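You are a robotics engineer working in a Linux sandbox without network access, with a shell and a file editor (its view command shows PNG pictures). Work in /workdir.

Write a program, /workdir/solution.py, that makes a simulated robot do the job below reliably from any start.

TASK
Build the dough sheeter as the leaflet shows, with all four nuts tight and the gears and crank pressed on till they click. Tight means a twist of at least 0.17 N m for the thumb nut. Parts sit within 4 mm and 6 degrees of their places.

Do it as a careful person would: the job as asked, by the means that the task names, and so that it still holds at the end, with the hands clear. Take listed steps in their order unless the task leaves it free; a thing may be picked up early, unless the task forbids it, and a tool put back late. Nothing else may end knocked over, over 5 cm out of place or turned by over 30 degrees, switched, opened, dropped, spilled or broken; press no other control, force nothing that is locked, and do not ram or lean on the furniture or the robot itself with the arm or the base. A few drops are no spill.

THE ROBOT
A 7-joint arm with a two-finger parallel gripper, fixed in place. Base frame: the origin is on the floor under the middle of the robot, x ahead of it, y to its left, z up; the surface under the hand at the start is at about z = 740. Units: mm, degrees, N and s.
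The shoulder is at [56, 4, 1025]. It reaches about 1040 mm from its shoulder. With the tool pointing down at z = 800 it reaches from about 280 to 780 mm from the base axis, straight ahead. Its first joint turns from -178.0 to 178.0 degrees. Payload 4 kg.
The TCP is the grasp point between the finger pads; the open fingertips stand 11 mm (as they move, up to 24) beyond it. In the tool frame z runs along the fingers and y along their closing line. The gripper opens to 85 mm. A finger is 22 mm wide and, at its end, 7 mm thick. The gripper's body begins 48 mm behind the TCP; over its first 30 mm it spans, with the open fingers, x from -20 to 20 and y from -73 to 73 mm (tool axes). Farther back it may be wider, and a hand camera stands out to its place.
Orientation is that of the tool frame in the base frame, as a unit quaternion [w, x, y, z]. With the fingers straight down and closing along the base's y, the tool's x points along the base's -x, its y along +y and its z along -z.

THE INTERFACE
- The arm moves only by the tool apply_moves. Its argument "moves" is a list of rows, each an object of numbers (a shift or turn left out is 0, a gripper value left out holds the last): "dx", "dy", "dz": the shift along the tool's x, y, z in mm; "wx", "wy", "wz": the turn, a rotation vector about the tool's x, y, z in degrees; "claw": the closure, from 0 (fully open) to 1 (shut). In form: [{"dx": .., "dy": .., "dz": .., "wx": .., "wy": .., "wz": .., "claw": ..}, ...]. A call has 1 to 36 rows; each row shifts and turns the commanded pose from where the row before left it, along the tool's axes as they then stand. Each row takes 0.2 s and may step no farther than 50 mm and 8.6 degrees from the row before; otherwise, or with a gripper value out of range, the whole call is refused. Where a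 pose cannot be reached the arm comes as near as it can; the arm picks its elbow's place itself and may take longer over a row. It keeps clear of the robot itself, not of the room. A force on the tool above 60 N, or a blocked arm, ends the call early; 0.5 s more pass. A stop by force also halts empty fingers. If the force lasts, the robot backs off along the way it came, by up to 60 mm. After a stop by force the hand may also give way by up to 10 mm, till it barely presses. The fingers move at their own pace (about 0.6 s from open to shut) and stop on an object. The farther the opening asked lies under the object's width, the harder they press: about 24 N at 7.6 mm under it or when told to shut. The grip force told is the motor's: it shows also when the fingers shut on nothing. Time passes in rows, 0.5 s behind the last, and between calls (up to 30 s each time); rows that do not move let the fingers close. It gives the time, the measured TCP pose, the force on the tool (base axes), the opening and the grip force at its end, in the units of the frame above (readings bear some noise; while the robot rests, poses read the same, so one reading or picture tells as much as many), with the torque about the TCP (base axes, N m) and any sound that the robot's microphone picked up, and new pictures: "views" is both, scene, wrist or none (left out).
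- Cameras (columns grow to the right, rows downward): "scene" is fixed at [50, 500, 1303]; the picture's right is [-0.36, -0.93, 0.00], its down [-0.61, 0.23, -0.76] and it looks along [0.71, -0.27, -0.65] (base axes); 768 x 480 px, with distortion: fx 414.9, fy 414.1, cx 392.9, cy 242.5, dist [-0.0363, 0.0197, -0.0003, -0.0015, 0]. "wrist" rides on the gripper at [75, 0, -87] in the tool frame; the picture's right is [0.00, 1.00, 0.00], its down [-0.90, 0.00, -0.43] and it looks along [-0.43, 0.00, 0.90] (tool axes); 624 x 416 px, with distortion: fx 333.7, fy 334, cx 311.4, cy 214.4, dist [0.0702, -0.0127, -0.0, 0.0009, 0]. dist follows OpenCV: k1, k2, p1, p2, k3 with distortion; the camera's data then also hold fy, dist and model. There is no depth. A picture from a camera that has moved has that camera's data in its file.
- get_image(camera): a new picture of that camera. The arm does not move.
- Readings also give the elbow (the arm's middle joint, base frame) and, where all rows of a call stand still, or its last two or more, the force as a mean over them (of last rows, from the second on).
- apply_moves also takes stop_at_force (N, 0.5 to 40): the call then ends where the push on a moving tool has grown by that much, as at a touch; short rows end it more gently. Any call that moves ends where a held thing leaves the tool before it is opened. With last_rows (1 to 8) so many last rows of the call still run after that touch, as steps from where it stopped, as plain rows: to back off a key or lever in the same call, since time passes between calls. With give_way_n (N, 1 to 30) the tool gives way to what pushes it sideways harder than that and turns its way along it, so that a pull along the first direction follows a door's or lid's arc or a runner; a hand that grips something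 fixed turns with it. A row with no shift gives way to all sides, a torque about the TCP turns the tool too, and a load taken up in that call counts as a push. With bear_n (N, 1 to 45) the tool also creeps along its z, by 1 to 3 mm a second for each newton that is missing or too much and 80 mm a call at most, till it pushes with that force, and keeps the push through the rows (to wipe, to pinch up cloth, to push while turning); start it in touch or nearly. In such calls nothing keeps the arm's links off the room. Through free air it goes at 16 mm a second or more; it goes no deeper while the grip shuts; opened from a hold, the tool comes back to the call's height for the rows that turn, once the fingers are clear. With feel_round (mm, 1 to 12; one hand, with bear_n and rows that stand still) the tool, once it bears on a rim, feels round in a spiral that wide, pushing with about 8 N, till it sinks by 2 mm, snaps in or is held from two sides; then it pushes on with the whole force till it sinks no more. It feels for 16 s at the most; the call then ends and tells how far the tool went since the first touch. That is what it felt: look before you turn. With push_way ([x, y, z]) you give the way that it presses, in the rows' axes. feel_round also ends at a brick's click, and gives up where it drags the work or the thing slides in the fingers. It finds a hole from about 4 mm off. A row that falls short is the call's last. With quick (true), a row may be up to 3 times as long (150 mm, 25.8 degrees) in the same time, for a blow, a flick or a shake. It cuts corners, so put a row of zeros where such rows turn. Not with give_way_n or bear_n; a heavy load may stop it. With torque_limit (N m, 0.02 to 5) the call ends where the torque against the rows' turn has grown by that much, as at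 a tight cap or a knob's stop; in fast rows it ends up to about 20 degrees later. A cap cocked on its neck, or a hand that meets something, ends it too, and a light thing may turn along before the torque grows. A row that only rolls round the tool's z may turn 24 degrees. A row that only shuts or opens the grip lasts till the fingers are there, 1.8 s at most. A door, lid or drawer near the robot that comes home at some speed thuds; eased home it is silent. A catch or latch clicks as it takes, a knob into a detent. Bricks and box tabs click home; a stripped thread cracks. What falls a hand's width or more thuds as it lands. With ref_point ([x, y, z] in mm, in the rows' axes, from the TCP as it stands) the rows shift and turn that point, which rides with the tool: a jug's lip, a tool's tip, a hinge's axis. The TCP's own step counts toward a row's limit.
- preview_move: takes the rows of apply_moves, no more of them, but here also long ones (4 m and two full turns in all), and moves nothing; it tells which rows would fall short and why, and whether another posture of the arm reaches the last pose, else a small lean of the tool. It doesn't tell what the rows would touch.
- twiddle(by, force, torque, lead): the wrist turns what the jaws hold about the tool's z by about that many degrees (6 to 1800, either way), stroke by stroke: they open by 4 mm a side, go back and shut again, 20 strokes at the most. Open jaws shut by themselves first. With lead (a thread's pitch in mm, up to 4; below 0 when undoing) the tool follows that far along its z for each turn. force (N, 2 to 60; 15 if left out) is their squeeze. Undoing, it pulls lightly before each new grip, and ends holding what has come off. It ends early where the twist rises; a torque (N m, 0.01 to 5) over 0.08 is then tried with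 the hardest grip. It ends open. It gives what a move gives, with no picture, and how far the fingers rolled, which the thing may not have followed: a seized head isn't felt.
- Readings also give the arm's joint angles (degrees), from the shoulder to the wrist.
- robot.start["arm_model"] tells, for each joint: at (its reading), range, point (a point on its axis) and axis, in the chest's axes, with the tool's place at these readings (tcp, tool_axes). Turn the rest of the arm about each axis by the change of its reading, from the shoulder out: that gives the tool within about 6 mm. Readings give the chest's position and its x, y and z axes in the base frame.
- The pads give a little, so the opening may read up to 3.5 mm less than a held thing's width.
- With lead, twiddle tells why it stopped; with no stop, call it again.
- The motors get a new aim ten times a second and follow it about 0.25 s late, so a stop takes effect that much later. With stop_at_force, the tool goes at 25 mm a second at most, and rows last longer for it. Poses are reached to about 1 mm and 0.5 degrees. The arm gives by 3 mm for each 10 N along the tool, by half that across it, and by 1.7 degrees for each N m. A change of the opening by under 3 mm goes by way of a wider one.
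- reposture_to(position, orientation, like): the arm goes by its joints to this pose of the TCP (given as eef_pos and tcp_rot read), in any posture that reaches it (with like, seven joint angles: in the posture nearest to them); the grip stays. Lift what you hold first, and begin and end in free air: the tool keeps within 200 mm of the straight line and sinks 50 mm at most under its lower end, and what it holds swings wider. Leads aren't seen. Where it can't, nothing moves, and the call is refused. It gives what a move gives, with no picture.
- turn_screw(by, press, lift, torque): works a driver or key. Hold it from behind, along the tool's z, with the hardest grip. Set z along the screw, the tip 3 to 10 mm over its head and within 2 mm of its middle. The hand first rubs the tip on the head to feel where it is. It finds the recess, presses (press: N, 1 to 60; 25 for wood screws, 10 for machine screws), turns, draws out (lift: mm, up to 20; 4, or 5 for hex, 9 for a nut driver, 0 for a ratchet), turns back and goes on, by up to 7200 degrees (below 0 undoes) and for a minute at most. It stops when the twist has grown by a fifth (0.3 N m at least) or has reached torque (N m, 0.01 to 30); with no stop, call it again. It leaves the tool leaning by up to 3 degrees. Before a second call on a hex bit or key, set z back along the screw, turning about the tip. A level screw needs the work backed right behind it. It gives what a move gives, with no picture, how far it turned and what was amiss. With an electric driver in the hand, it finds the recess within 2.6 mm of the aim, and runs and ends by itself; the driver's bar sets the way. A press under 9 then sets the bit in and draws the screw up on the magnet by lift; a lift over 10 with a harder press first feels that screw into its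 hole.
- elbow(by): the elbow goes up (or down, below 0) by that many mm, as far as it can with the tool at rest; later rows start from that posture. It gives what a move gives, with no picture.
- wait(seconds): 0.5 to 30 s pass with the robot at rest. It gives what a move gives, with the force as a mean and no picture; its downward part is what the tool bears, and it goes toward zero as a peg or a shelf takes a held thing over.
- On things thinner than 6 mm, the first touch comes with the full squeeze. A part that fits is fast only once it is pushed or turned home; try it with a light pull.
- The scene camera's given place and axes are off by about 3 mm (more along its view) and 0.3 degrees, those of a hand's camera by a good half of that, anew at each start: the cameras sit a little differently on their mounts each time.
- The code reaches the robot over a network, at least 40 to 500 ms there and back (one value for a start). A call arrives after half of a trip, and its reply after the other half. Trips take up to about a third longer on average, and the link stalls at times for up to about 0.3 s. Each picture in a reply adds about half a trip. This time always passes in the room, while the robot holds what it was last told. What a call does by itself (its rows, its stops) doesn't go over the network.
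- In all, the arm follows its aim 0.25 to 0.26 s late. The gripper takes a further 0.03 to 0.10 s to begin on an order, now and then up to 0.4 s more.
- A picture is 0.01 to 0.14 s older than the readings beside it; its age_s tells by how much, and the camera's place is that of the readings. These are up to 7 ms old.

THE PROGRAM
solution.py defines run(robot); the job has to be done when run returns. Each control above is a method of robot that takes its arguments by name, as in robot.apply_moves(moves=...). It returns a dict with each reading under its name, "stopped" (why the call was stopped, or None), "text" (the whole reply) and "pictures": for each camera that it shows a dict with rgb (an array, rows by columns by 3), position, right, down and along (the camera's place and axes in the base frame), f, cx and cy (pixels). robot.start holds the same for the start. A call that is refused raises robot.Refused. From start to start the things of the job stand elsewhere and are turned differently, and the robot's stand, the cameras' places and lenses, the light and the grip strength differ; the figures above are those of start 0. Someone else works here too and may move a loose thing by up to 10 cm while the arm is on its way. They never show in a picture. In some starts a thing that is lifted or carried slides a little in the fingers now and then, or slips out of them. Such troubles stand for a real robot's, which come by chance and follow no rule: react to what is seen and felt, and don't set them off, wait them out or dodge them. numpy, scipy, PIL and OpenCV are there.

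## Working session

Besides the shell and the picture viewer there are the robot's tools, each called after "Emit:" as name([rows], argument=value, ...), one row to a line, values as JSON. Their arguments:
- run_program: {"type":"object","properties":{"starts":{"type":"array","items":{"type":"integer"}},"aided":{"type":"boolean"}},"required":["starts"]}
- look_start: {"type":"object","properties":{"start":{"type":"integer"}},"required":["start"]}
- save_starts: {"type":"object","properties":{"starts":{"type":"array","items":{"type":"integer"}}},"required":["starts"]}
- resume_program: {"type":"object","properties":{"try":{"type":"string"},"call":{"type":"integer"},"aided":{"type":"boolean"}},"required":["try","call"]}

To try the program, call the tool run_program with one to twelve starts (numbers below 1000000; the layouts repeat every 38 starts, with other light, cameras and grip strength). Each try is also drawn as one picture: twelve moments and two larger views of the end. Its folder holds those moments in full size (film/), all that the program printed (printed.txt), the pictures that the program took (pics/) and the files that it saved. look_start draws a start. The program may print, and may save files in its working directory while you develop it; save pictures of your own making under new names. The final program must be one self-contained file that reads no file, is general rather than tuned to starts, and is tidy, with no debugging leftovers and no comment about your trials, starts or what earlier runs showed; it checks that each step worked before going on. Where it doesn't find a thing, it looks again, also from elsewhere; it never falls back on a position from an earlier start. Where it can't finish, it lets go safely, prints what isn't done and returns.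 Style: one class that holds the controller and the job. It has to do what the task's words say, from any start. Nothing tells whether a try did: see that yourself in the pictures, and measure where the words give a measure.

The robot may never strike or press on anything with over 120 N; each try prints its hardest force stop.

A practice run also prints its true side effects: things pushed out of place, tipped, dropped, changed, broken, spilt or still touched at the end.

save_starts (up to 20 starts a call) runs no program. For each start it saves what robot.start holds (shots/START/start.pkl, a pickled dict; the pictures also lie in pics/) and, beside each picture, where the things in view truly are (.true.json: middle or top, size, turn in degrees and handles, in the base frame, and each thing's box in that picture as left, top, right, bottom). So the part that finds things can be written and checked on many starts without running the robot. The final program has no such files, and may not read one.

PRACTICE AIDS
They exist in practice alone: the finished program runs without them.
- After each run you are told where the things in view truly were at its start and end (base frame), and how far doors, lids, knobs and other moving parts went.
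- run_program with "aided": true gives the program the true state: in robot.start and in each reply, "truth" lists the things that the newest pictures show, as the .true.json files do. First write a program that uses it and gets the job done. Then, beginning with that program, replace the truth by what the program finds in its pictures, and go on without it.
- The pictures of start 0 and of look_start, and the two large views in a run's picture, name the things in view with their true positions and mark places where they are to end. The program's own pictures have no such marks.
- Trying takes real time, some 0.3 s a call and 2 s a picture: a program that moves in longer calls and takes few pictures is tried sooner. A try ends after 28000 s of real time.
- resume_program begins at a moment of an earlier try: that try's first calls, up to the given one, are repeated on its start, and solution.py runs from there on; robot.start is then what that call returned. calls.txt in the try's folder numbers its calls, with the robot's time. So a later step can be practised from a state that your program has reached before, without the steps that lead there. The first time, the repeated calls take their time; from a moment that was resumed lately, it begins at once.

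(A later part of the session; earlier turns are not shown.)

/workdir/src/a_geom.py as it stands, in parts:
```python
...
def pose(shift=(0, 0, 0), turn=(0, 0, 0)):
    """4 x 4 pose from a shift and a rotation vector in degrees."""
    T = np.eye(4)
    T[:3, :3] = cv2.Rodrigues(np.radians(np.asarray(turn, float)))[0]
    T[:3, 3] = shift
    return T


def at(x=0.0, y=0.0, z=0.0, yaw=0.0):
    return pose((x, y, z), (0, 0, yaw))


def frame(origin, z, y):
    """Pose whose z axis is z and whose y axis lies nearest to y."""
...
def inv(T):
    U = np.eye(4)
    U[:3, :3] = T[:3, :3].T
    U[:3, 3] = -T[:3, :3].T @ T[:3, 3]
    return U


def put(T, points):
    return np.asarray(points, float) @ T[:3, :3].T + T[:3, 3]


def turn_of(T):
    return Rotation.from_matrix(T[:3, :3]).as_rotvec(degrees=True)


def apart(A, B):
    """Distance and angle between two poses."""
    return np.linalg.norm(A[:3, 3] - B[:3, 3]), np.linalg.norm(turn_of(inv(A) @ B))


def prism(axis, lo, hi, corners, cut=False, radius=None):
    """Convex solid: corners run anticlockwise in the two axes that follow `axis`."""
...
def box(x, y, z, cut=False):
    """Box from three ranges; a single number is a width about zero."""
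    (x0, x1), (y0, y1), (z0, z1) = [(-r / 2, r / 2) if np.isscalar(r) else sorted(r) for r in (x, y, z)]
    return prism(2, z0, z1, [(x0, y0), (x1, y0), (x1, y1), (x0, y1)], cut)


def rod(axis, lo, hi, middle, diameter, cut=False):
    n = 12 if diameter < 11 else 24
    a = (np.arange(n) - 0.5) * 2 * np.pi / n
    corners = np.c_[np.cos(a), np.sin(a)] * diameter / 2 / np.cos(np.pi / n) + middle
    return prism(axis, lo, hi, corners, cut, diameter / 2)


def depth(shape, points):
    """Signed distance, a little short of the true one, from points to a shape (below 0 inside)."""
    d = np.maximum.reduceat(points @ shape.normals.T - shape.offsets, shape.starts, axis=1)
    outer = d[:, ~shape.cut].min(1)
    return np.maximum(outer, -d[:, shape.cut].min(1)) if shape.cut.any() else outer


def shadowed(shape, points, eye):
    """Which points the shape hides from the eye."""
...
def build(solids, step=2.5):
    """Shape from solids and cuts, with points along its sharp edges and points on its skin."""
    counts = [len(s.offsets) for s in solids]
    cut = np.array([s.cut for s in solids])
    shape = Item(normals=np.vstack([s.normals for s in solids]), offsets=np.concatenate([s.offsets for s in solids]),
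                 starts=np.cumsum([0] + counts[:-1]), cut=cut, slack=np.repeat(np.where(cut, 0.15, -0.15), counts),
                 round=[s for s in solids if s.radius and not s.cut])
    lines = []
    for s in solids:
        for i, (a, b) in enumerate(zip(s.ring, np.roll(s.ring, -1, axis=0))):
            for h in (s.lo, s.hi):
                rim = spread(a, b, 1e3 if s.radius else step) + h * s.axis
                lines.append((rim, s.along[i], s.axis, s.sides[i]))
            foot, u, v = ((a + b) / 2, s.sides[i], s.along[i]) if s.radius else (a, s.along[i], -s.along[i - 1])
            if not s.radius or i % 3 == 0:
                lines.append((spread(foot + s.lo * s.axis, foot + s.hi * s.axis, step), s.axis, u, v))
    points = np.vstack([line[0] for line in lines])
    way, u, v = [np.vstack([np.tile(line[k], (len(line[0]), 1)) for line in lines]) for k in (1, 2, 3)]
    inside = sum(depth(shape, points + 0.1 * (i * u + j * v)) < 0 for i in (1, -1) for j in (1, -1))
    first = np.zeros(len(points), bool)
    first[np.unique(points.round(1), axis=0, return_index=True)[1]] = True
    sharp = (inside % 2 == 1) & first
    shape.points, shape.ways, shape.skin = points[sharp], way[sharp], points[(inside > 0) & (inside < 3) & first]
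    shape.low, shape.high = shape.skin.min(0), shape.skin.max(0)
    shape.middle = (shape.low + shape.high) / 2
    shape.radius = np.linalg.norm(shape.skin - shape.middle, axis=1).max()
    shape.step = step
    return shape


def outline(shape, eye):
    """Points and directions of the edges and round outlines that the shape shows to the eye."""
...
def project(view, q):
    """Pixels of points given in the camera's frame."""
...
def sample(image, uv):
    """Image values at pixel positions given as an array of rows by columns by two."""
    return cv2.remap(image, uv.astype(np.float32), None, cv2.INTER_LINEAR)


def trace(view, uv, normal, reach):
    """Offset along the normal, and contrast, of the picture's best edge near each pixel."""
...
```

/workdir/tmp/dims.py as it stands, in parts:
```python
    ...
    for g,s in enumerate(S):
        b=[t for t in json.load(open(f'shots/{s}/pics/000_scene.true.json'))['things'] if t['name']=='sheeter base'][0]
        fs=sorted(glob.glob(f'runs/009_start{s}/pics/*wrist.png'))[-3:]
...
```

```bash
cd /workdir
cat > src/0_head.py <<'E'
"""Builds the dough sheeter of the leaflet, guided by the hand's camera and the force on the tool.

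Lengths are in mm and angles in degrees; poses are 4 x 4 matrices. The sheeter's frame lies on the table under the
middle of the rollers, with x towards the gears and y away from the feed bridge.
"""
from functools import lru_cache
from itertools import product
from types import SimpleNamespace as Item

import cv2
import numpy as np
from scipy.spatial.transform import Rotation

TABLE = 740.0
X, Y, Z = np.eye(3)
BOTH = (1, -1)


E
cat > src/b_parts.py <<'E'


def slider(height, seats):
    """A block that runs in a cheek's slot, with half-round seats in its top (1) or bottom (-1)."""
    return ([box(25.8, 39.7, height)] + [box(19.4, (s * 14.4, s * 19.85), height, True) for s in BOTH]
            + [rod(0, -12.9, 12.9, (0, s * height / 2), 14, True) for s in seats])


def bores(height):
    return [rod(2, -height / 2, height / 2, (0, s * 30), 7.7, True) for s in BOTH]


def roller(end):
    return [rod(0, -67, 67, (0, 0), 40), rod(0, -98, 98, (0, 0), 12), rod(0, 98, end, (0, 0), 8)]


def gear():
    tooth = np.array([(16.5, -2, 0), (24.9, -0.7, 0), (24.9, 0.7, 0), (16.5, 2, 0)])
    return ([rod(0, -7.5, 7.5, (0, 0), 35), rod(0, -7.5, 7.5, (0, 0), 9, True)]
            + [prism(0, -7.5, 7.5, put(at(yaw=a), tooth)[:, :2]) for a in range(15, 360, 30)])


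def kind(solids, colour, rests, spin=180, step=2.5):
    """A kind of thing: its shape, the ways it can rest (the first is upright) and the yaw after which it repeats."""
    return Item(shape=build(solids, step), colour=colour, spin=spin,
                rests=[pose((0, 0, height), turn) for height, turn in rests])


UP, ON_END, FLAT, OVER = (0, 0, 0), (90, 0, 0), (0, 90, 0), (180, 0, 0)
KINDS = {
    'base': kind([box(210, (-112, 54.6), (0, 16))] + [box((s * 57, s * 63), (-98.7, -33.1), (5, 16), True) for s in BOTH]
                 + [rod(2, 16, 162, (s * 82, t * 30), 5.8) for s in BOTH for t in BOTH], 'grey', [(0, UP)], 360, 4),
    'leaflet': kind([prism(0, -210, 210, [(0, 0), (3, 0), (151.5, 257), (148.5, 257)])], 'pale', [(0, UP)], 360, 8),
    'rack': kind([box(130, 120, (0, 14))], None, [(0, UP)], step=6),
    'cheek': kind([box(17.7, 85.7, 120), box(17.7, 30.4, (-38, 60), True)] + bores(120), 'red',
                  [(60, UP), (9, FLAT), (43, ON_END), (60, OVER)], step=3),
    'bronze bearing': kind(slider(20, [1]), 'gold', [(10, UP), (12.9, FLAT), (19.85, ON_END), (10, OVER)], step=2),
    'gap block': kind(slider(43, BOTH), 'blue', [(21.5, UP), (12.9, FLAT), (19.85, ON_END)], step=2),
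    'top bearing': kind(slider(34, [-1]), 'pale', [(17, UP), (12.9, FLAT), (19.85, ON_END), (17, OVER)], step=2),
    'white roller': kind(roller(114), 'pale', [(26, UP), (20, UP)], 360, 4),
    'steel roller': kind(roller(130), 'pale', [(26, UP), (20, UP)], 360, 4),
    'cap bar': kind([box(17.7, 85.7, 16)] + bores(16), 'red', [(8, UP), (9, FLAT)]),
    'thumb nut': kind([rod(2, -3.5, 8.5, (0, 0), 24.4), rod(2, -8.5, -3.5, (0, 0), 14), rod(2, -8.5, 8.5, (0, 0), 7.4, True)],
                      'dark', [(8.5, UP), (12.2, FLAT), (8.5, OVER)], 0),
    'white gear': kind(gear(), 'pale', [(24.3, UP), (7.5, FLAT)]),
    'black gear': kind(gear(), 'dark', [(24.3, UP), (7.5, FLAT)]),
    'crank': kind([rod(0, -7.5, 7.5, (0, 0), 20), rod(0, 7.5, 14.7, (0, 0), 17), box((8.5, 14.7), (0, 61.5), 13),
                   rod(0, 16, 56, (58, 0), 21), rod(0, -7.5, 7.5, (0, 0), 9, True)], 'pale', [(10.3, UP), (10.3, OVER)], 360, 2),
    'feed bridge': kind([box((s * 58.1, s * 61.9), 63.6, 90) for s in BOTH] + [box(116.2, 63.2, (25, 28.8))], 'pale',
                        [(45, UP), (31.8, ON_END), (45, OVER), (61.9, FLAT)], step=4),
}


def fingertip(width):
    """How far the fingertips stand beyond the TCP."""
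    return np.interp(width, (25, 42, 60, 85), (24.5, 23, 20, 11.5))


@lru_cache(None)
def hand(width):
    """Shape of the gripper, its camera and the wrist in the tool's frame."""
    h, tip, elbow = width / 2, fingertip(width), 62 + width * 0.16
    solids = [box(40, 40, (-78, -48)), box(40, 84, (-100, -68)), rod(2, -150, -97, (0, 0), 76), rod(2, -330, -150, (0, 0), 92),
              box((-52, -30), 32, (-112, -80)), box((30, 97), 28, (-114, -81)), box((30, 82), 92, (-165, -135))]
    link = [(h + 1, tip - 36), (8, -60), (30, -95), (elbow, -90), (elbow, -62), (h + 30, tip - 48), (h + 14, tip - 35)]
    for s in BOTH:
        solids += [box(22, (s * h, s * (h + 7)), (tip - 37, tip)), box(22, (s * (h + 7), s * (h + 13.5)), (tip - 38, tip - 5)),
                   prism(0, -18, 18, cv2.convexHull(np.float32(link) * np.float32((s, 1)))[:, 0])]
    return build(solids, 5)
E
cat > src/c_see.py <<'E'


def colours(rgb, wood):
    """Masks of the colours that tell the parts apart, judged against the colour of the table's wood."""
    r, g, b = cv2.split(cv2.GaussianBlur(rgb, (0, 0), 0.8) * np.float32((185, 140, 100) / wood) + 4)
    neutral = (b > 0.72 * r) & (b < 1.2 * r)
    return dict(red=(r > 1.75 * g) & (b > 0.66 * g), blue=b > 1.2 * r, gold=(b < 0.56 * g) & (r < 1.9 * g),
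                pale=neutral & (g > 105), grey=neutral & (g < 175), dark=(b > 0.66 * r) & (b < 1.2 * r) & (g < 95),
                wood=(r > 1.15 * g) & (r < 1.6 * g) & (g > 1.2 * b) & (g < 1.75 * b) & (g > 50))


def bearings(view, blur):
    """For each of eight directions, where the picture has an edge across it within `blur` pixels."""
    if blur not in view.edges:
        smooth = cv2.GaussianBlur(view.rgb, (0, 0), 0.8)
        gx, gy = cv2.Sobel(smooth, -1, 1, 0), cv2.Sobel(smooth, -1, 0, 1)
        c, s = (gx * gx - gy * gy).sum(2), (2 * gx * gy).sum(2)
        size = np.hypot(c, s) + 1e-6
        strength = ((np.sqrt(size) - 20) / 70).clip(0, 1) / size
        maps = []
        for a in np.arange(8) * np.pi / 4:
            m = cv2.dilate(np.float32(((c * np.cos(a) + s * np.sin(a) - 0.6 * size) / 0.3).clip(0, size) * strength),
                           np.ones((2 * blur - 1,) * 2))
            maps.append(np.uint8(255 * cv2.GaussianBlur(m, (0, 0), 0.5 * blur)))
        view.edges[blur] = np.array(maps)
    return view.edges[blur]


def inside(view, uv, margin=5):
    return ((uv > margin) & (uv < np.array(view.rgb.shape[1::-1]) - 1 - margin)).all(-1)


def unhidden(view, points, others):
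    """Which points lie in the picture with none of the other (shape, pose) pairs before them."""
    eye = view.pose[:3, 3]
    q = put(inv(view.pose), points)
    seen = inside(view, project(view, q)) & (q[:, 2] > 20)
    rays = points - eye
    for shape, T in others:
        middle = put(T, shape.middle) - eye
        t = (rays @ middle / (rays * rays).sum(1)).clip(0, 1)
        near = seen & (np.linalg.norm(rays * t[:, None] - middle, axis=1) < shape.radius)
        if near.any():
            seen[near] = ~shadowed(shape, put(inv(T), points[near]), put(inv(T), eye))
    return seen


def edges_of(view, pieces, others):
    """Points and directions, in the room, of what the picture shows of the edges of (shape, pose) pairs."""
    points, ways = [], []
    for i, (shape, T) in enumerate(pieces):
        p, w = outline(shape, put(inv(T), view.pose[:3, 3]))
        p = put(T, p)
        seen = unhidden(view, p, view.hand + others + pieces[:i] + pieces[i + 1:])
        points.append(p[seen])
        ways.append(w[seen] @ T[:3, :3].T)
    return np.vstack(points), np.vstack(ways)


def measure(view, points, ways, reach):
    """Per edge point: pixels to the picture's edge, a weight, and how the pixel moves across the edge with the point."""
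    C = inv(view.pose)
    uv = project(view, put(C, points))
    rates = np.stack([project(view, put(C, points + 0.1 * e)) - uv for e in np.eye(3)], -1) * 10
    along = (rates @ ways[:, :, None])[:, :, 0]
    length = np.linalg.norm(along, axis=1) + 1e-9
    normal = along[:, ::-1] * (1, -1) / length[:, None]
    offset, contrast = trace(view, uv, normal, reach)
    return offset, (contrast / 25).clip(0, 1) ** 2, (normal[:, :, None] * rates).sum(1), length / np.linalg.norm(rates[:, 0], axis=1)


def solve(J, offset, weight, reach, sigma, x):
    """Robust step for parameters that stand at x and are believed to lie within sigma of zero."""
    step, prior = np.zeros(len(x)), 1 / np.square(sigma)
    for _ in range(5):
        w = weight / (1 + ((offset - J @ step) / (0.25 * reach)) ** 2)
        step = np.linalg.solve(J.T @ (J * w[:, None]) + np.diag(prior), J.T @ (w * offset) - prior * x)
    return step


def fit(views, pieces, others, pivot, sigma, reaches=(6, 4, 3, 2, 2)):
    """Moves (shape, pose) pairs as one onto the pictures' edges, by up to about sigma along and about the pivot's axes.

    Gives the motion, the share of the edges that were found, and how much edge was in sight.
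    """
    x, motion, R = np.zeros(6), np.eye(4), pivot[:3, :3]
    for i, reach in enumerate(reaches):
        if i % 3 == 0:
            since = inv(motion)
            sights = [(v, *edges_of(v, [(s, motion @ T) for s, T in pieces], others)) for v in views]
            sights = [s for s in sights if len(s[1])]
            if not sights:
                return motion, 0.0, 0
        M, rows = motion @ since, []
        for view, points, ways in sights:
            points = put(M, points)
            offset, found, rate, length = measure(view, points, ways @ M[:3, :3].T, reach)
            lever = np.radians(np.cross(points - put(motion, pivot[:3, 3]), rate))
            rows.append(np.c_[offset, found, length, rate @ R, lever @ R])
        rows = np.vstack(rows)
        offset, found, length, J = rows[:, 0], rows[:, 1], rows[:, 2], rows[:, 3:]
        step = solve(J, offset, found * length, reach, sigma, x)
        x += step
        motion = pivot @ pose(x[:3], x[3:]) @ inv(pivot)
    return motion, np.average(found * np.exp(-((offset - J @ step) / 1.1) ** 2), weights=length), length.sum()


def scan(views, shape, poses, shifts, blur):
    """The best of all given poses, each tried at all given shifts, by the directions of the pictures' edges."""
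    score, count = np.zeros((2, len(poses), len(shifts)))
    for view in views:
        maps, C = bearings(view, blur), inv(view.pose)
        for i, T in enumerate(poses):
            points, ways = outline(shape, put(inv(T), view.pose[:3, 3]))
            pick = slice(None, None, 1 + len(points) // 120)
            q = put(C @ T, points[pick])
            along = project(view, q + ways[pick] @ (C @ T)[:3, :3].T) - project(view, q)
            k = np.round(np.arctan2(-along[:, 0], along[:, 1]) * 8 / np.pi).astype(int) % 8
            uv = project(view, q + (shifts @ C[:3, :3].T)[:, None])
            u, v = np.moveaxis((uv.clip(0, np.array(maps.shape[:0:-1]) - 1) + 0.5).astype(int), -1, 0)
            w = view.open[v, u] * np.linalg.norm(along, axis=1)
            score[i] += (maps[k, v, u] * w).sum(1) / 255
            count[i] += w.sum(1)
    score /= count + 0.15 * count.max() + 1e-6
    i, j = np.unravel_index(score.argmax(), score.shape)
    return pose(shifts[j]) @ poses[i], score[i, j]


def tint(views, kind, T, others):
    """Share of a thing's visible bulk that has its colour."""
    bulk = put(T, kind.shape.bulk)
    hits = []
    for view in views:
        u, v = project(view, put(inv(view.pose), bulk[unhidden(view, bulk, view.hand + others)])).round().astype(int).T
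        hits.append(view.colours[kind.colour][v, u])
    hits = np.concatenate(hits)
    return hits.sum() / (len(hits) + 1)


def grid(half, step):
    r = np.arange(-round(half / step), round(half / step) + 1) * step
    return np.array([(a, b, 0) for a in r for b in r], float)


FLOOR = np.stack(np.meshgrid(np.arange(-200, 1150, 4.0), np.arange(-900, 1000, 4.0), [TABLE], indexing='ij'), -1)[:, :, 0]


def from_above(views, colour, height):
    """Map over FLOOR of the share of the pictures that show this colour at this height over the table."""
    hits, seen = np.zeros((2, *FLOOR.shape[:2]), np.float32)
    for view in views:
        q = put(inv(view.pose), FLOOR[::4, ::4] + height * Z)
        uv = np.float32(np.where(q[..., 2:] > 20, project(view, q), -999))
        uv = cv2.warpAffine(uv, np.float32([[4, 0, 0], [0, 4, 0]]), FLOOR.shape[1::-1], borderMode=cv2.BORDER_REPLICATE)
        hits += sample(np.float32(view.colours[colour] & view.open), uv)
        seen += sample(np.float32(view.open), uv)
    return hits / (seen + 0.2)
E
python3 - <<'E'
import re
s=open('/workdir/src/a_geom.py').read()
s=s.replace("    shape.step = step\n","""    cloud = np.random.default_rng(0).uniform(shape.low, shape.high, (3000, 3))
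    shape.bulk, shape.step = cloud[depth(shape, cloud) < -0.5][:60], step
""")
open('/workdir/src/a_geom.py','w').write(s)
E
cat > dev.py <<'E'
import numpy as np, cv2, json, pickle, glob, time, sys, os
from PIL import Image
np.set_printoptions(suppress=True,precision=2,linewidth=170)
for _f in sorted(glob.glob('/workdir/src/[0abc]_*.py')): exec(compile(open(_f).read(),_f,'exec'))
def loadpic(f):
    c=json.load(open(f[:-3]+'json'));c['rgb']=np.array(Image.open(f).convert('RGB'));return c
def sheet(ims,cols,path='/workdir/tmp/a.png'):
    ims=list(ims)
    while len(ims)%cols: ims.append(np.zeros_like(ims[0]))
    Image.fromarray(np.vstack([np.hstack(ims[i:i+cols]) for i in range(0,len(ims),cols)])).save(path)
E
cat > tmp/t.py <<'E'
t=__import__('time').time();exec(open('/workdir/dev.py').read());print(time.time()-t)
for k,v in KINDS.items(): print(k,len(v.shape.points),len(v.shape.skin),len(v.shape.bulk))
t=time.time();h=hand(85);print(time.time()-t,len(h.skin))
ims=[]
pal=dict(red=(255,0,0),blue=(0,0,255),gold=(255,200,0),pale=(255,255,255),grey=(128,128,128),dark=(0,90,0),wood=(120,80,40))
for s,i in((0,4),(13,5),(26,3),(35,3),(12,7),(5,7)):
    c=loadpic(sorted(glob.glob(f'runs/009_start{s}/pics/*wrist.png'))[i]);rgb=np.float32(c['rgb']);r,g,b=cv2.split(rgb+1)
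    m=(r>1.15*g)&(r<1.7*g)&(g>1.15*b)&(g<1.8*b);wood=np.median(rgb[m],axis=0);print(s,wood,m.mean())
    C=colours(rgb,wood);o=np.zeros_like(c['rgb'])
    for k in('wood','grey','pale','dark','red','blue','gold'): o[C[k]]=pal[k]
    ims+=[cv2.resize(x,None,fx=.75,fy=.75,interpolation=cv2.INTER_AREA) for x in(c['rgb'],o)]
sheet(ims,4)
E
python3 tmp/t.py
```

```text
1.4678280353546143
base 656 1088 60
leaflet 360 360 24
rack 176 176 60
cheek 502 810 60
bronze bearing 312 311 60
gap block 488 478 60
top bearing 396 367 60
white roller 120 524 60
steel roller 120 540 60
cap bar 236 284 60
thumb nut 120 180 60
white gear 360 480 60
black gear 360 480 60
crank 291 553 60
feed bridge 496 428 60
0.0384519100189209 1140
0 [137. 104.  78.] 0.5943355522682445
13 [153. 121.  95.] 0.45281681459566075
26 [149. 109.  75.] 0.7058601454635108
35 [139. 102.  76.] 0.6756310096153846
12 [144. 109.  82.] 0.4045164571005917
5 [159. 122.  91.] 0.41335367357001973
```

View /workdir/tmp/a.png

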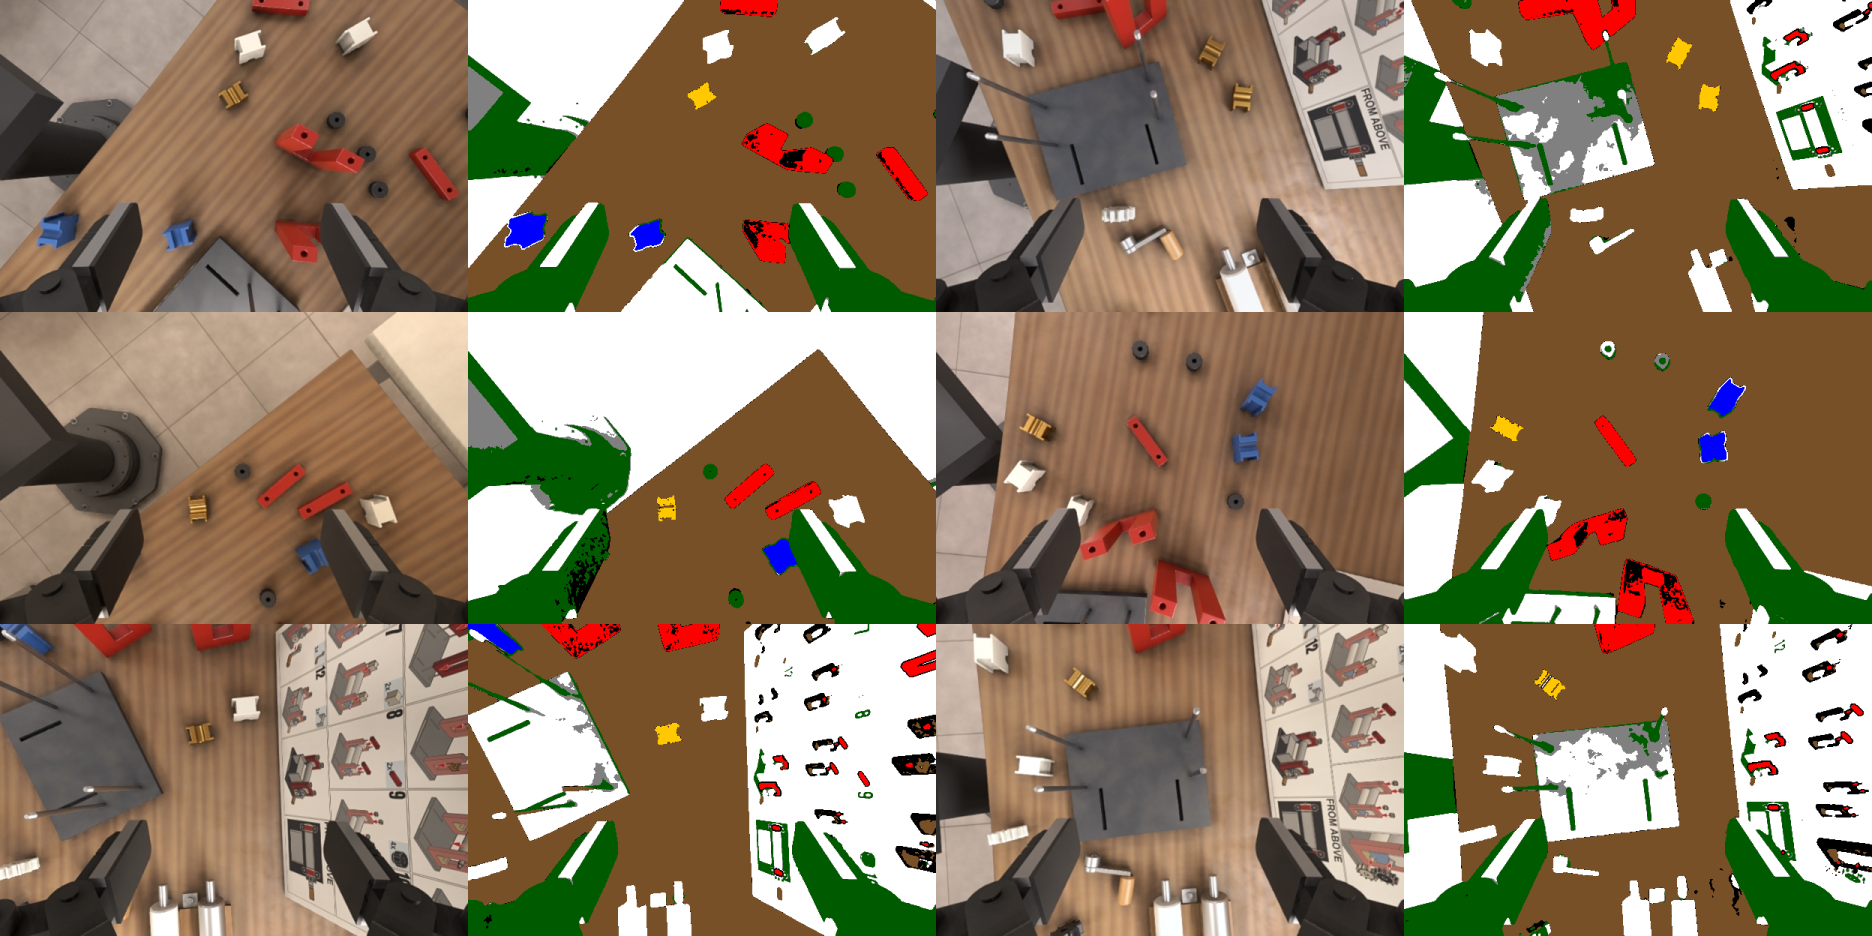

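```bash
cd /workdir && python3 - <<'E'
s=open('src/b_parts.py').read()
i=s.index("@lru_cache(None)\ndef hand")
s=s[:i]+'''@lru_cache(None)
def fingers(width):
    """Shape of the fingers and their links in the tool's frame."""
    h, tip, knuckle = width / 2, fingertip(width), 62 + width * 0.16
    link = np.float32([(h + 1, tip - 37), (8, -60), (30, -95), (knuckle, -90), (knuckle, -62), (h + 30, tip - 48), (h + 14, tip - 36)])
    return build([solid for s in BOTH for solid in (
        box(22, (s * h, s * (h + 7)), (tip - 37, tip)), box(22, (s * (h + 7), s * (h + 13.5)), (tip - 38, tip - 5)),
        prism(0, -18, 18, cv2.convexHull(link * np.float32((s, 1)))[:, 0]))], 4)


WRIST = build([box(40, 40, (-78, -48)), box(40, 84, (-100, -68)), rod(2, -150, -97, (0, 0), 76), rod(2, -330, -150, (0, 0), 92),
               box((-52, -30), 32, (-112, -80)), box((30, 97), 28, (-114, -81)), box((30, 82), 92, (-165, -135))], 6)
'''
s=s.replace('''def kind(solids, colour, rests, spin=180, step=2.5):
    """A kind of thing: its shape, the ways it can rest (the first is upright) and the yaw after which it repeats."""
    return Item(shape=build(solids, step), colour=colour, spin=spin,''','''def kind(solids, colour, rests, spin=180, step=2.5, marks=()):
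    """A kind of thing: its shape, the ways it can rest (the first is upright) and the yaw after which it repeats.

    Marks are places along its x axis that tell it from its like: there the table shows (True) or does not.
    """
    return Item(shape=build(solids, step), colour=colour, spin=spin, marks=marks,''')
s=s.replace("[(26, UP), (20, UP)], 360, 4),\n    'steel","[(26, UP), (20, UP)], 360, 4, [(107, False), (123, True)]),\n    'steel").replace("[(26, UP), (20, UP)], 360, 4),\n    'cap","[(26, UP), (20, UP)], 360, 4, [(107, False), (123, False)]),\n    'cap")
open('src/b_parts.py','w').write(s)
s=open('src/c_see.py').read()
s=s.replace("(b > 0.66 * g), blue","(b > 0.58 * g), blue").replace("neutral & (g > 105), grey=neutral & (g < 175), dark=(b > 0.66 * r) & (b < 1.2 * r) & (g < 95)","neutral & (g > 135), grey=neutral & (g < 190), dark=(b > 0.66 * r) & (b < 1.2 * r) & (g < 120)")
i=s.index("def tint(");j=s.index("def grid(")
s=s[:i]+'''def share(views, colour, points, others):
    """Share of the sights of these points that show the colour."""
    hits = []
    for view in views:
        u, v = project(view, put(inv(view.pose), points[unhidden(view, points, view.hand + others)])).round().astype(int).T
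        hits.append(view.colours[colour][v, u])
    hits = np.concatenate(hits)
    return (hits.sum() + 0.25) / (len(hits) + 0.5)


def likeness(views, kind, T, others):
    """How well the pictures' colours agree with a thing of this kind at this pose, from 0 to 1."""
    agreement = min(1, share(views, kind.colour, put(T, kind.shape.bulk), others) / 0.5)
    for x, bare in kind.marks:
        wood = share(views, 'wood', put(T, [(x + d, 0, 0) for d in (-3, 0, 3)]), others)
        agreement *= 1 - 0.4 * abs(wood - bare)
    return agreement


'''+s[j:]
s+='''

def peaks(image, floor, most):
    """Places on FLOOR of the highest local maxima of a map."""
    i, j = np.nonzero((image > floor) & (image >= cv2.dilate(image, np.ones((7, 7)))))
    return FLOOR[i, j][np.argsort(-image[i, j])[:most]]


def table_top(views):
    """Map over FLOOR of the wooden table."""
    wood = cv2.morphologyEx(np.uint8(from_above(views, 'wood', 0) > 0.5), cv2.MORPH_OPEN, np.ones((3, 3)))
    rims = cv2.findContours(wood, cv2.RETR_EXTERNAL, cv2.CHAIN_APPROX_SIMPLE)[0]
    return cv2.fillConvexPoly(np.zeros_like(wood), cv2.convexHull(max(rims, key=cv2.contourArea)), 1)


def leaflet_pose(views, table):
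    """The leaflet's foot is a pale strip of known length with the table before it and at both its ends."""
    pale, wood = from_above(views, 'pale', 3) * table, from_above(views, 'wood', 0)
    offsets, best = np.pad(np.mgrid[-240:241:4, -240:241:4].transpose(1, 2, 0), ((0, 0), (0, 0), (0, 1))), (0, None)
    for yaw in range(-180, 1, 2):
        x, y, _ = np.moveaxis(put(at(yaw=-yaw), offsets), -1, 0)
        strips = ((pale, (abs(x) < 206) & (y > 0) & (y < 14)), (wood, (abs(x) < 206) & (y < 0) & (y > -14)),
                  (wood, (abs(abs(x) - 224) < 10) & (abs(y - 5) < 10)))
        score = np.prod([cv2.filter2D(m, -1, np.float32(strip / strip.sum())) for m, strip in strips], axis=0)
        if score.max() > best[0]:
            best = score.max(), at(*FLOOR.reshape(-1, 3)[score.argmax()], yaw)
    return best[1] if best[0] > 0.15 else None


def guesses(views, kind, rest, spot, others):
    """Poses, each with its merit, that a thing of this kind could have if it rests in this way near the spot."""
    shape = kind.shape
    middle = put(rest, shape.bulk).mean(0)
    pixels = [project(v, put(inv(v.pose), spot + put(rest, shape.bulk) - middle * (1, 1, 0))) for v in views]
    sight = [np.mean(inside(v, uv) * sample(np.float32(v.open), uv[None])[0]) / np.linalg.norm(v.pose[:3, 3] - spot)
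             for v, uv in zip(views, pixels)]
    views = [views[i] for i in np.argsort(sight)[::-1][:3] if sight[i] > 0]
    if not views:
        return
    step = float(np.clip(shape.radius / 12, 2.5, 6))
    blur = int(np.clip(round(step * 220 / np.linalg.norm(views[0].pose[:3, 3] - spot)) + 1, 2, 6))
    upright = rest[2, 2] > 0.9
    spin = kind.spin if upright else 360 if kind.spin else 180
    yaws = np.arange(0, max(spin, 1), min(12, np.degrees(1.4 * step / shape.radius)))
    for half in np.array_split(yaws, 2 if spin == 360 else 1):
        T, score = scan(views, shape, [at(*spot, yaw) @ pose(-middle * (1, 1, 0)) @ rest for yaw in half], grid(4 * step, step), blur)
        if score > 0.25:
            motion, found, _ = fit(views, [(shape, T)], others, pose(T[:3, 3]), LYING)
            yield found * likeness(views, kind, motion @ T, others), motion @ T


def clearance(a, A, b, B, within=30):
    """Gap between two shapes at their poses; gaps wider than `within` are not told apart."""
    gap = within
    if np.linalg.norm(put(A, a.middle) - put(B, b.middle)) < a.radius + b.radius + within:
        for solid, points in ((a, put(inv(A) @ B, b.skin)), (b, put(inv(B) @ A, a.skin))):
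            points = points[((points > solid.low - within) & (points < solid.high + within)).all(1)]
            if len(points):
                gap = min(gap, depth(solid, points).min())
    return gap


def discover(views, table, names, known, tumbled=False):
    """Poses of things of the named kinds on the table, apart from the known (shape, pose) pairs; the surest first."""
    found = []
    for name in sorted(set(names)):
        kind = KINDS[name]
        for rest in kind.rests if tumbled else kind.rests[:1]:
            bulk = put(rest, kind.shape.bulk)
            height = np.percentile(bulk[:, 2], 75)
            cover = from_above(views, kind.colour, height) * table
            for shape, T in known:
                marks = (put(T, shape.skin[put(T, shape.skin)[:, 2] < TABLE + 100]) - FLOOR[0, 0])[:, 1::-1] / 4
                if len(marks):
                    cv2.fillConvexPoly(cover, cv2.convexHull(np.int32(marks.round())), 0)
            cover = cv2.GaussianBlur(cover, (0, 0), min(bulk[:, :2].std(0).max(), 8 if name == 'crank' else 40) / 4)
            for spot in peaks(cover, 0.1, 5 + 2 * names.count(name)):
                found += [(merit, name, T) for merit, T in guesses(views, kind, rest, spot, known)]
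    names, taken = list(names), []
    for merit, name, T in sorted(found, key=lambda f: -f[0]):
        shape = KINDS[name].shape
        clash = any(clearance(shape, T, *other) < -3 or np.linalg.norm(T[:3, 3] - other[1][:3, 3]) < 12
                    for other in known + [(KINDS[n].shape, U) for n, U, _ in taken])
        if merit > 0.3 and name in names and not clash:
            names.remove(name)
            taken.append((name, T, merit))
        else: REJECTED.append((name, T, merit, clash)) #DEV
    return taken


def make_view(picture, tool, width, wood):
    """A picture of the hand's camera with what is needed to measure in it; wood is the table's colour as last seen."""
    rgb, given = np.float32(picture['rgb']), np.eye(4)
    given[:3] = np.column_stack([picture[key] for key in ('right', 'down', 'along', 'position')])
    given[:3, :3] = Rotation.from_matrix(given[:3, :3]).as_matrix()
    view = Item(rgb=rgb, given=given, pose=given, dist=picture['dist'], edges={}, tool=tool, hand=[(fingers(round(width)), tool)],
                K=np.array([[picture['f'], 0, picture['cx']], [0, picture['fy'], picture['cy']], [0, 0, 1]]))
    covered = np.zeros(rgb.shape[:2], np.uint8)
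    for corners in view.hand[0][0].corners:
        cv2.fillConvexPoly(covered, cv2.convexHull(np.int32(project(view, put(inv(given) @ tool, corners)))), 1)
    view.open = cv2.dilate(covered, np.ones((9, 9))) == 0
    pixels = rgb[::4, ::4][view.open[::4, ::4]]
    r, g, b = (pixels * (1 if wood is None else wood[1] / wood * (1.33, 1, 0.73))).T
    wooden = (r > 1.17 * g) & (r < 1.6 * g) & (g > 1.17 * b) & (g < 1.7 * b) & (g > 40)
    view.wood = np.median(pixels[wooden], axis=0) if wooden.mean() > 0.1 else np.array((150, 113, 83.0)) if wood is None else wood
    view.colours = colours(rgb, view.wood)
    return view


def calibrate(views, things):
    """The camera's true pose in its given frame, from pictures of several (shape, pose) pairs that lie on the table."""
    x, sigma = np.zeros(6 + 3 * len(things)), np.r_[2.5, 2.5, 2.5, 0.25, 0.25, 0.25, np.full(3 * len(things), 8)]
    for reach in (5, 3, 2, 2):
        moved = [(shape, pose((*d[:2], 0)) @ T @ at(yaw=d[2])) for (shape, T), d in zip(things, x[6:].reshape(-1, 3))]
        rows = []
        for view in views:
            view.pose = view.given @ pose(x[:3], x[3:6])
            for i, (shape, T) in enumerate(moved):
                if not inside(view, project(view, put(inv(view.pose) @ T, shape.bulk))).any():
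                    continue
                points, ways = edges_of(view, [(shape, T)], moved[:i] + moved[i + 1:])
                if len(points):
                    offset, found, rate, length = measure(view, points, ways, reach)
                    J, R = np.zeros((len(points), len(x))), view.pose[:3, :3]
                    J[:, :6] = -np.c_[rate @ R, np.radians(np.cross(points - view.pose[:3, 3], rate)) @ R]
                    J[:, 6 + 3 * i:9 + 3 * i] = np.c_[rate[:, :2], np.radians(np.cross(points - T[:3, 3], rate)[:, 2])]
                    rows.append(np.c_[offset, found * length, J])
        rows = np.vstack(rows)
        x += solve(rows[:, 2:], rows[:, 0], rows[:, 1], reach, sigma, x)
    return pose(x[:3], x[3:6])
'''
s=s.replace("FLOOR = np","REJECTED = [] #DEV\nLYING = (8, 8, 0.01, 0.01, 0.01, 10)\nFLOOR = np")
open('src/c_see.py','w').write(s)
s=open('src/a_geom.py').read()
s=s.replace("round=[s for s in solids if s.radius and not s.cut])","round=[s for s in solids if s.radius and not s.cut],\n                 corners=[np.vstack([s.ring + s.lo * s.axis, s.ring + s.hi * s.axis]) for s in solids if not s.cut])")
open('src/a_geom.py','w').write(s)
E
cat >> dev.py <<'E'
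def runviews(d,sel=slice(None),width=85):
    fs=sorted(glob.glob(f'{d}/pics/*wrist.png'));c0=loadpic(fs[0]);v0=make_view(c0,np.eye(4),85,None)
    st=pickle.load(open(f"/workdir/shots/{int(d.split('start')[-1])}/start.pkl",'rb'));T0=np.eye(4);T0[:3,:3]=Rotation.from_quat(np.roll(st['tcp_rot'],-1)).as_matrix();T0[:3,3]=st['eef_pos']
    M=inv(v0.given)@T0;out=[];wood=None
    for f in fs[sel]:
        c=loadpic(f);g=make_view(c,np.eye(4),85,None).given;out.append(make_view(c,g@M,width,wood));wood=out[-1].wood
    return out
def draw(v,pieces,others=(),scale=1,col=(0,255,0),im=None):
    if im is None: im=cv2.resize(np.uint8(v.rgb),None,fx=scale,fy=scale,interpolation=cv2.INTER_CUBIC)
    if pieces:
        P,_=edges_of(v,list(pieces),list(others))
        for p in (project(v,put(inv(v.pose),P))+.5)*scale-.5: cv2.circle(im,(int(p[0]*16),int(p[1]*16)),10,col,-1,cv2.LINE_AA,4)
    return im
def yaw_of(T): return np.degrees(np.arctan2(T[1,0],T[0,0]))
E
cat > tmp/f1.py <<'E'
exec(open('/workdir/dev.py').read())
GROUPS=(['base'],['cheek']*2,['feed bridge','white roller','steel roller'],['bronze bearing','gap block','top bearing','cap bar']*2+['thumb nut']*4+['white gear','black gear','crank'])
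NM={'sheeter base':'base','slotted cheek':'cheek','low bronze bearing':'bronze bearing'}
for s in map(int,sys.argv[1:]):
    A=runviews(f'runs/009_start{s}',slice(1,None));V=A[:11];t=time.time()
    table=table_top(V);L=leaflet_pose(V,table);m,q,n=fit(V,[(KINDS['leaflet'].shape,L)],[],L,LYING,(8,6,4,3,2));L=m@L;print('START',s,'leaflet',L[:3,3],round(yaw_of(L)),round(q,2),round(time.time()-t,1))
    known=[(KINDS['leaflet'].shape,L)];got=[];REJECTED.clear()
    for g in GROUPS:
        f=discover(V,table,g,known);got+=f;known+=[(KINDS[n].shape,T) for n,T,_ in f]
        if g==['base']:
            M=calibrate(A,known[1:]);print(' mount',M[:3,3],turn_of(M),end='')
        print(' t',round(time.time()-t,1),end='')
    M=calibrate(A,known[1:]);print(' mount',M[:3,3],turn_of(M),round(time.time()-t,1))
    print(' ',len(got),' '.join(f'{n[:7]}:{m:.2f}' for n,T,m in got))
    print('  rejected',' '.join(f'{n[:7]}:{m:.2f}{"c"*c}' for n,T,m,c in sorted(REJECTED,key=lambda r:-r[2])[:9]))
    for th in json.load(open(f'shots/{s}/pics/000_scene.true.json'))['things']:
        n=NM.get(th['name'],th['name']);d=[np.linalg.norm(put(T,KINDS[n].shape.middle)[:2]-th['centre'][:2]) for k,T,_ in got if k==n]
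        if not d or min(d)>2: print('  OFF',n,th['centre'],np.array(d))
    pickle.dump(got+[('leaflet',L,1)],open(f'tmp/got{s}.pkl','wb'))
    sheet([draw(v,known) for v in V[1:10]],3)
E
python3 tmp/f1.py 0
```

```text
START 0 leaflet [747.39 110.68 740.  ] -92 0.68 4.4
 mount [ 0.81 -1.62  2.86] [ 0.03  0.22 -0.18] t 15.7 t 16.8 t 28.7 t 40.2 mount [ 1.11 -1.34  2.37] [ 0.06  0.16 -0.24] 43.4
  20 base:0.58 cheek:0.77 cheek:0.77 white r:0.72 feed br:0.67 steel r:0.41 top bea:0.87 gap blo:0.85 top bea:0.85 gap blo:0.84 bronze :0.83 cap bar:0.81 cap bar:0.81 thumb n:0.79 bronze :0.78 thumb n:0.77 thumb n:0.76 white g:0.72 black g:0.68 crank:0.43
  rejected steel r:0.43c white r:0.40c thumb n:0.38c top bea:0.38c steel r:0.36 cheek:0.35 top bea:0.33c base:0.32 top bea:0.32
  OFF base [604.0, 107.0, 821.0] [4.15]
  OFF steel roller [632.0, -195.0, 766.0] [361.65]
```

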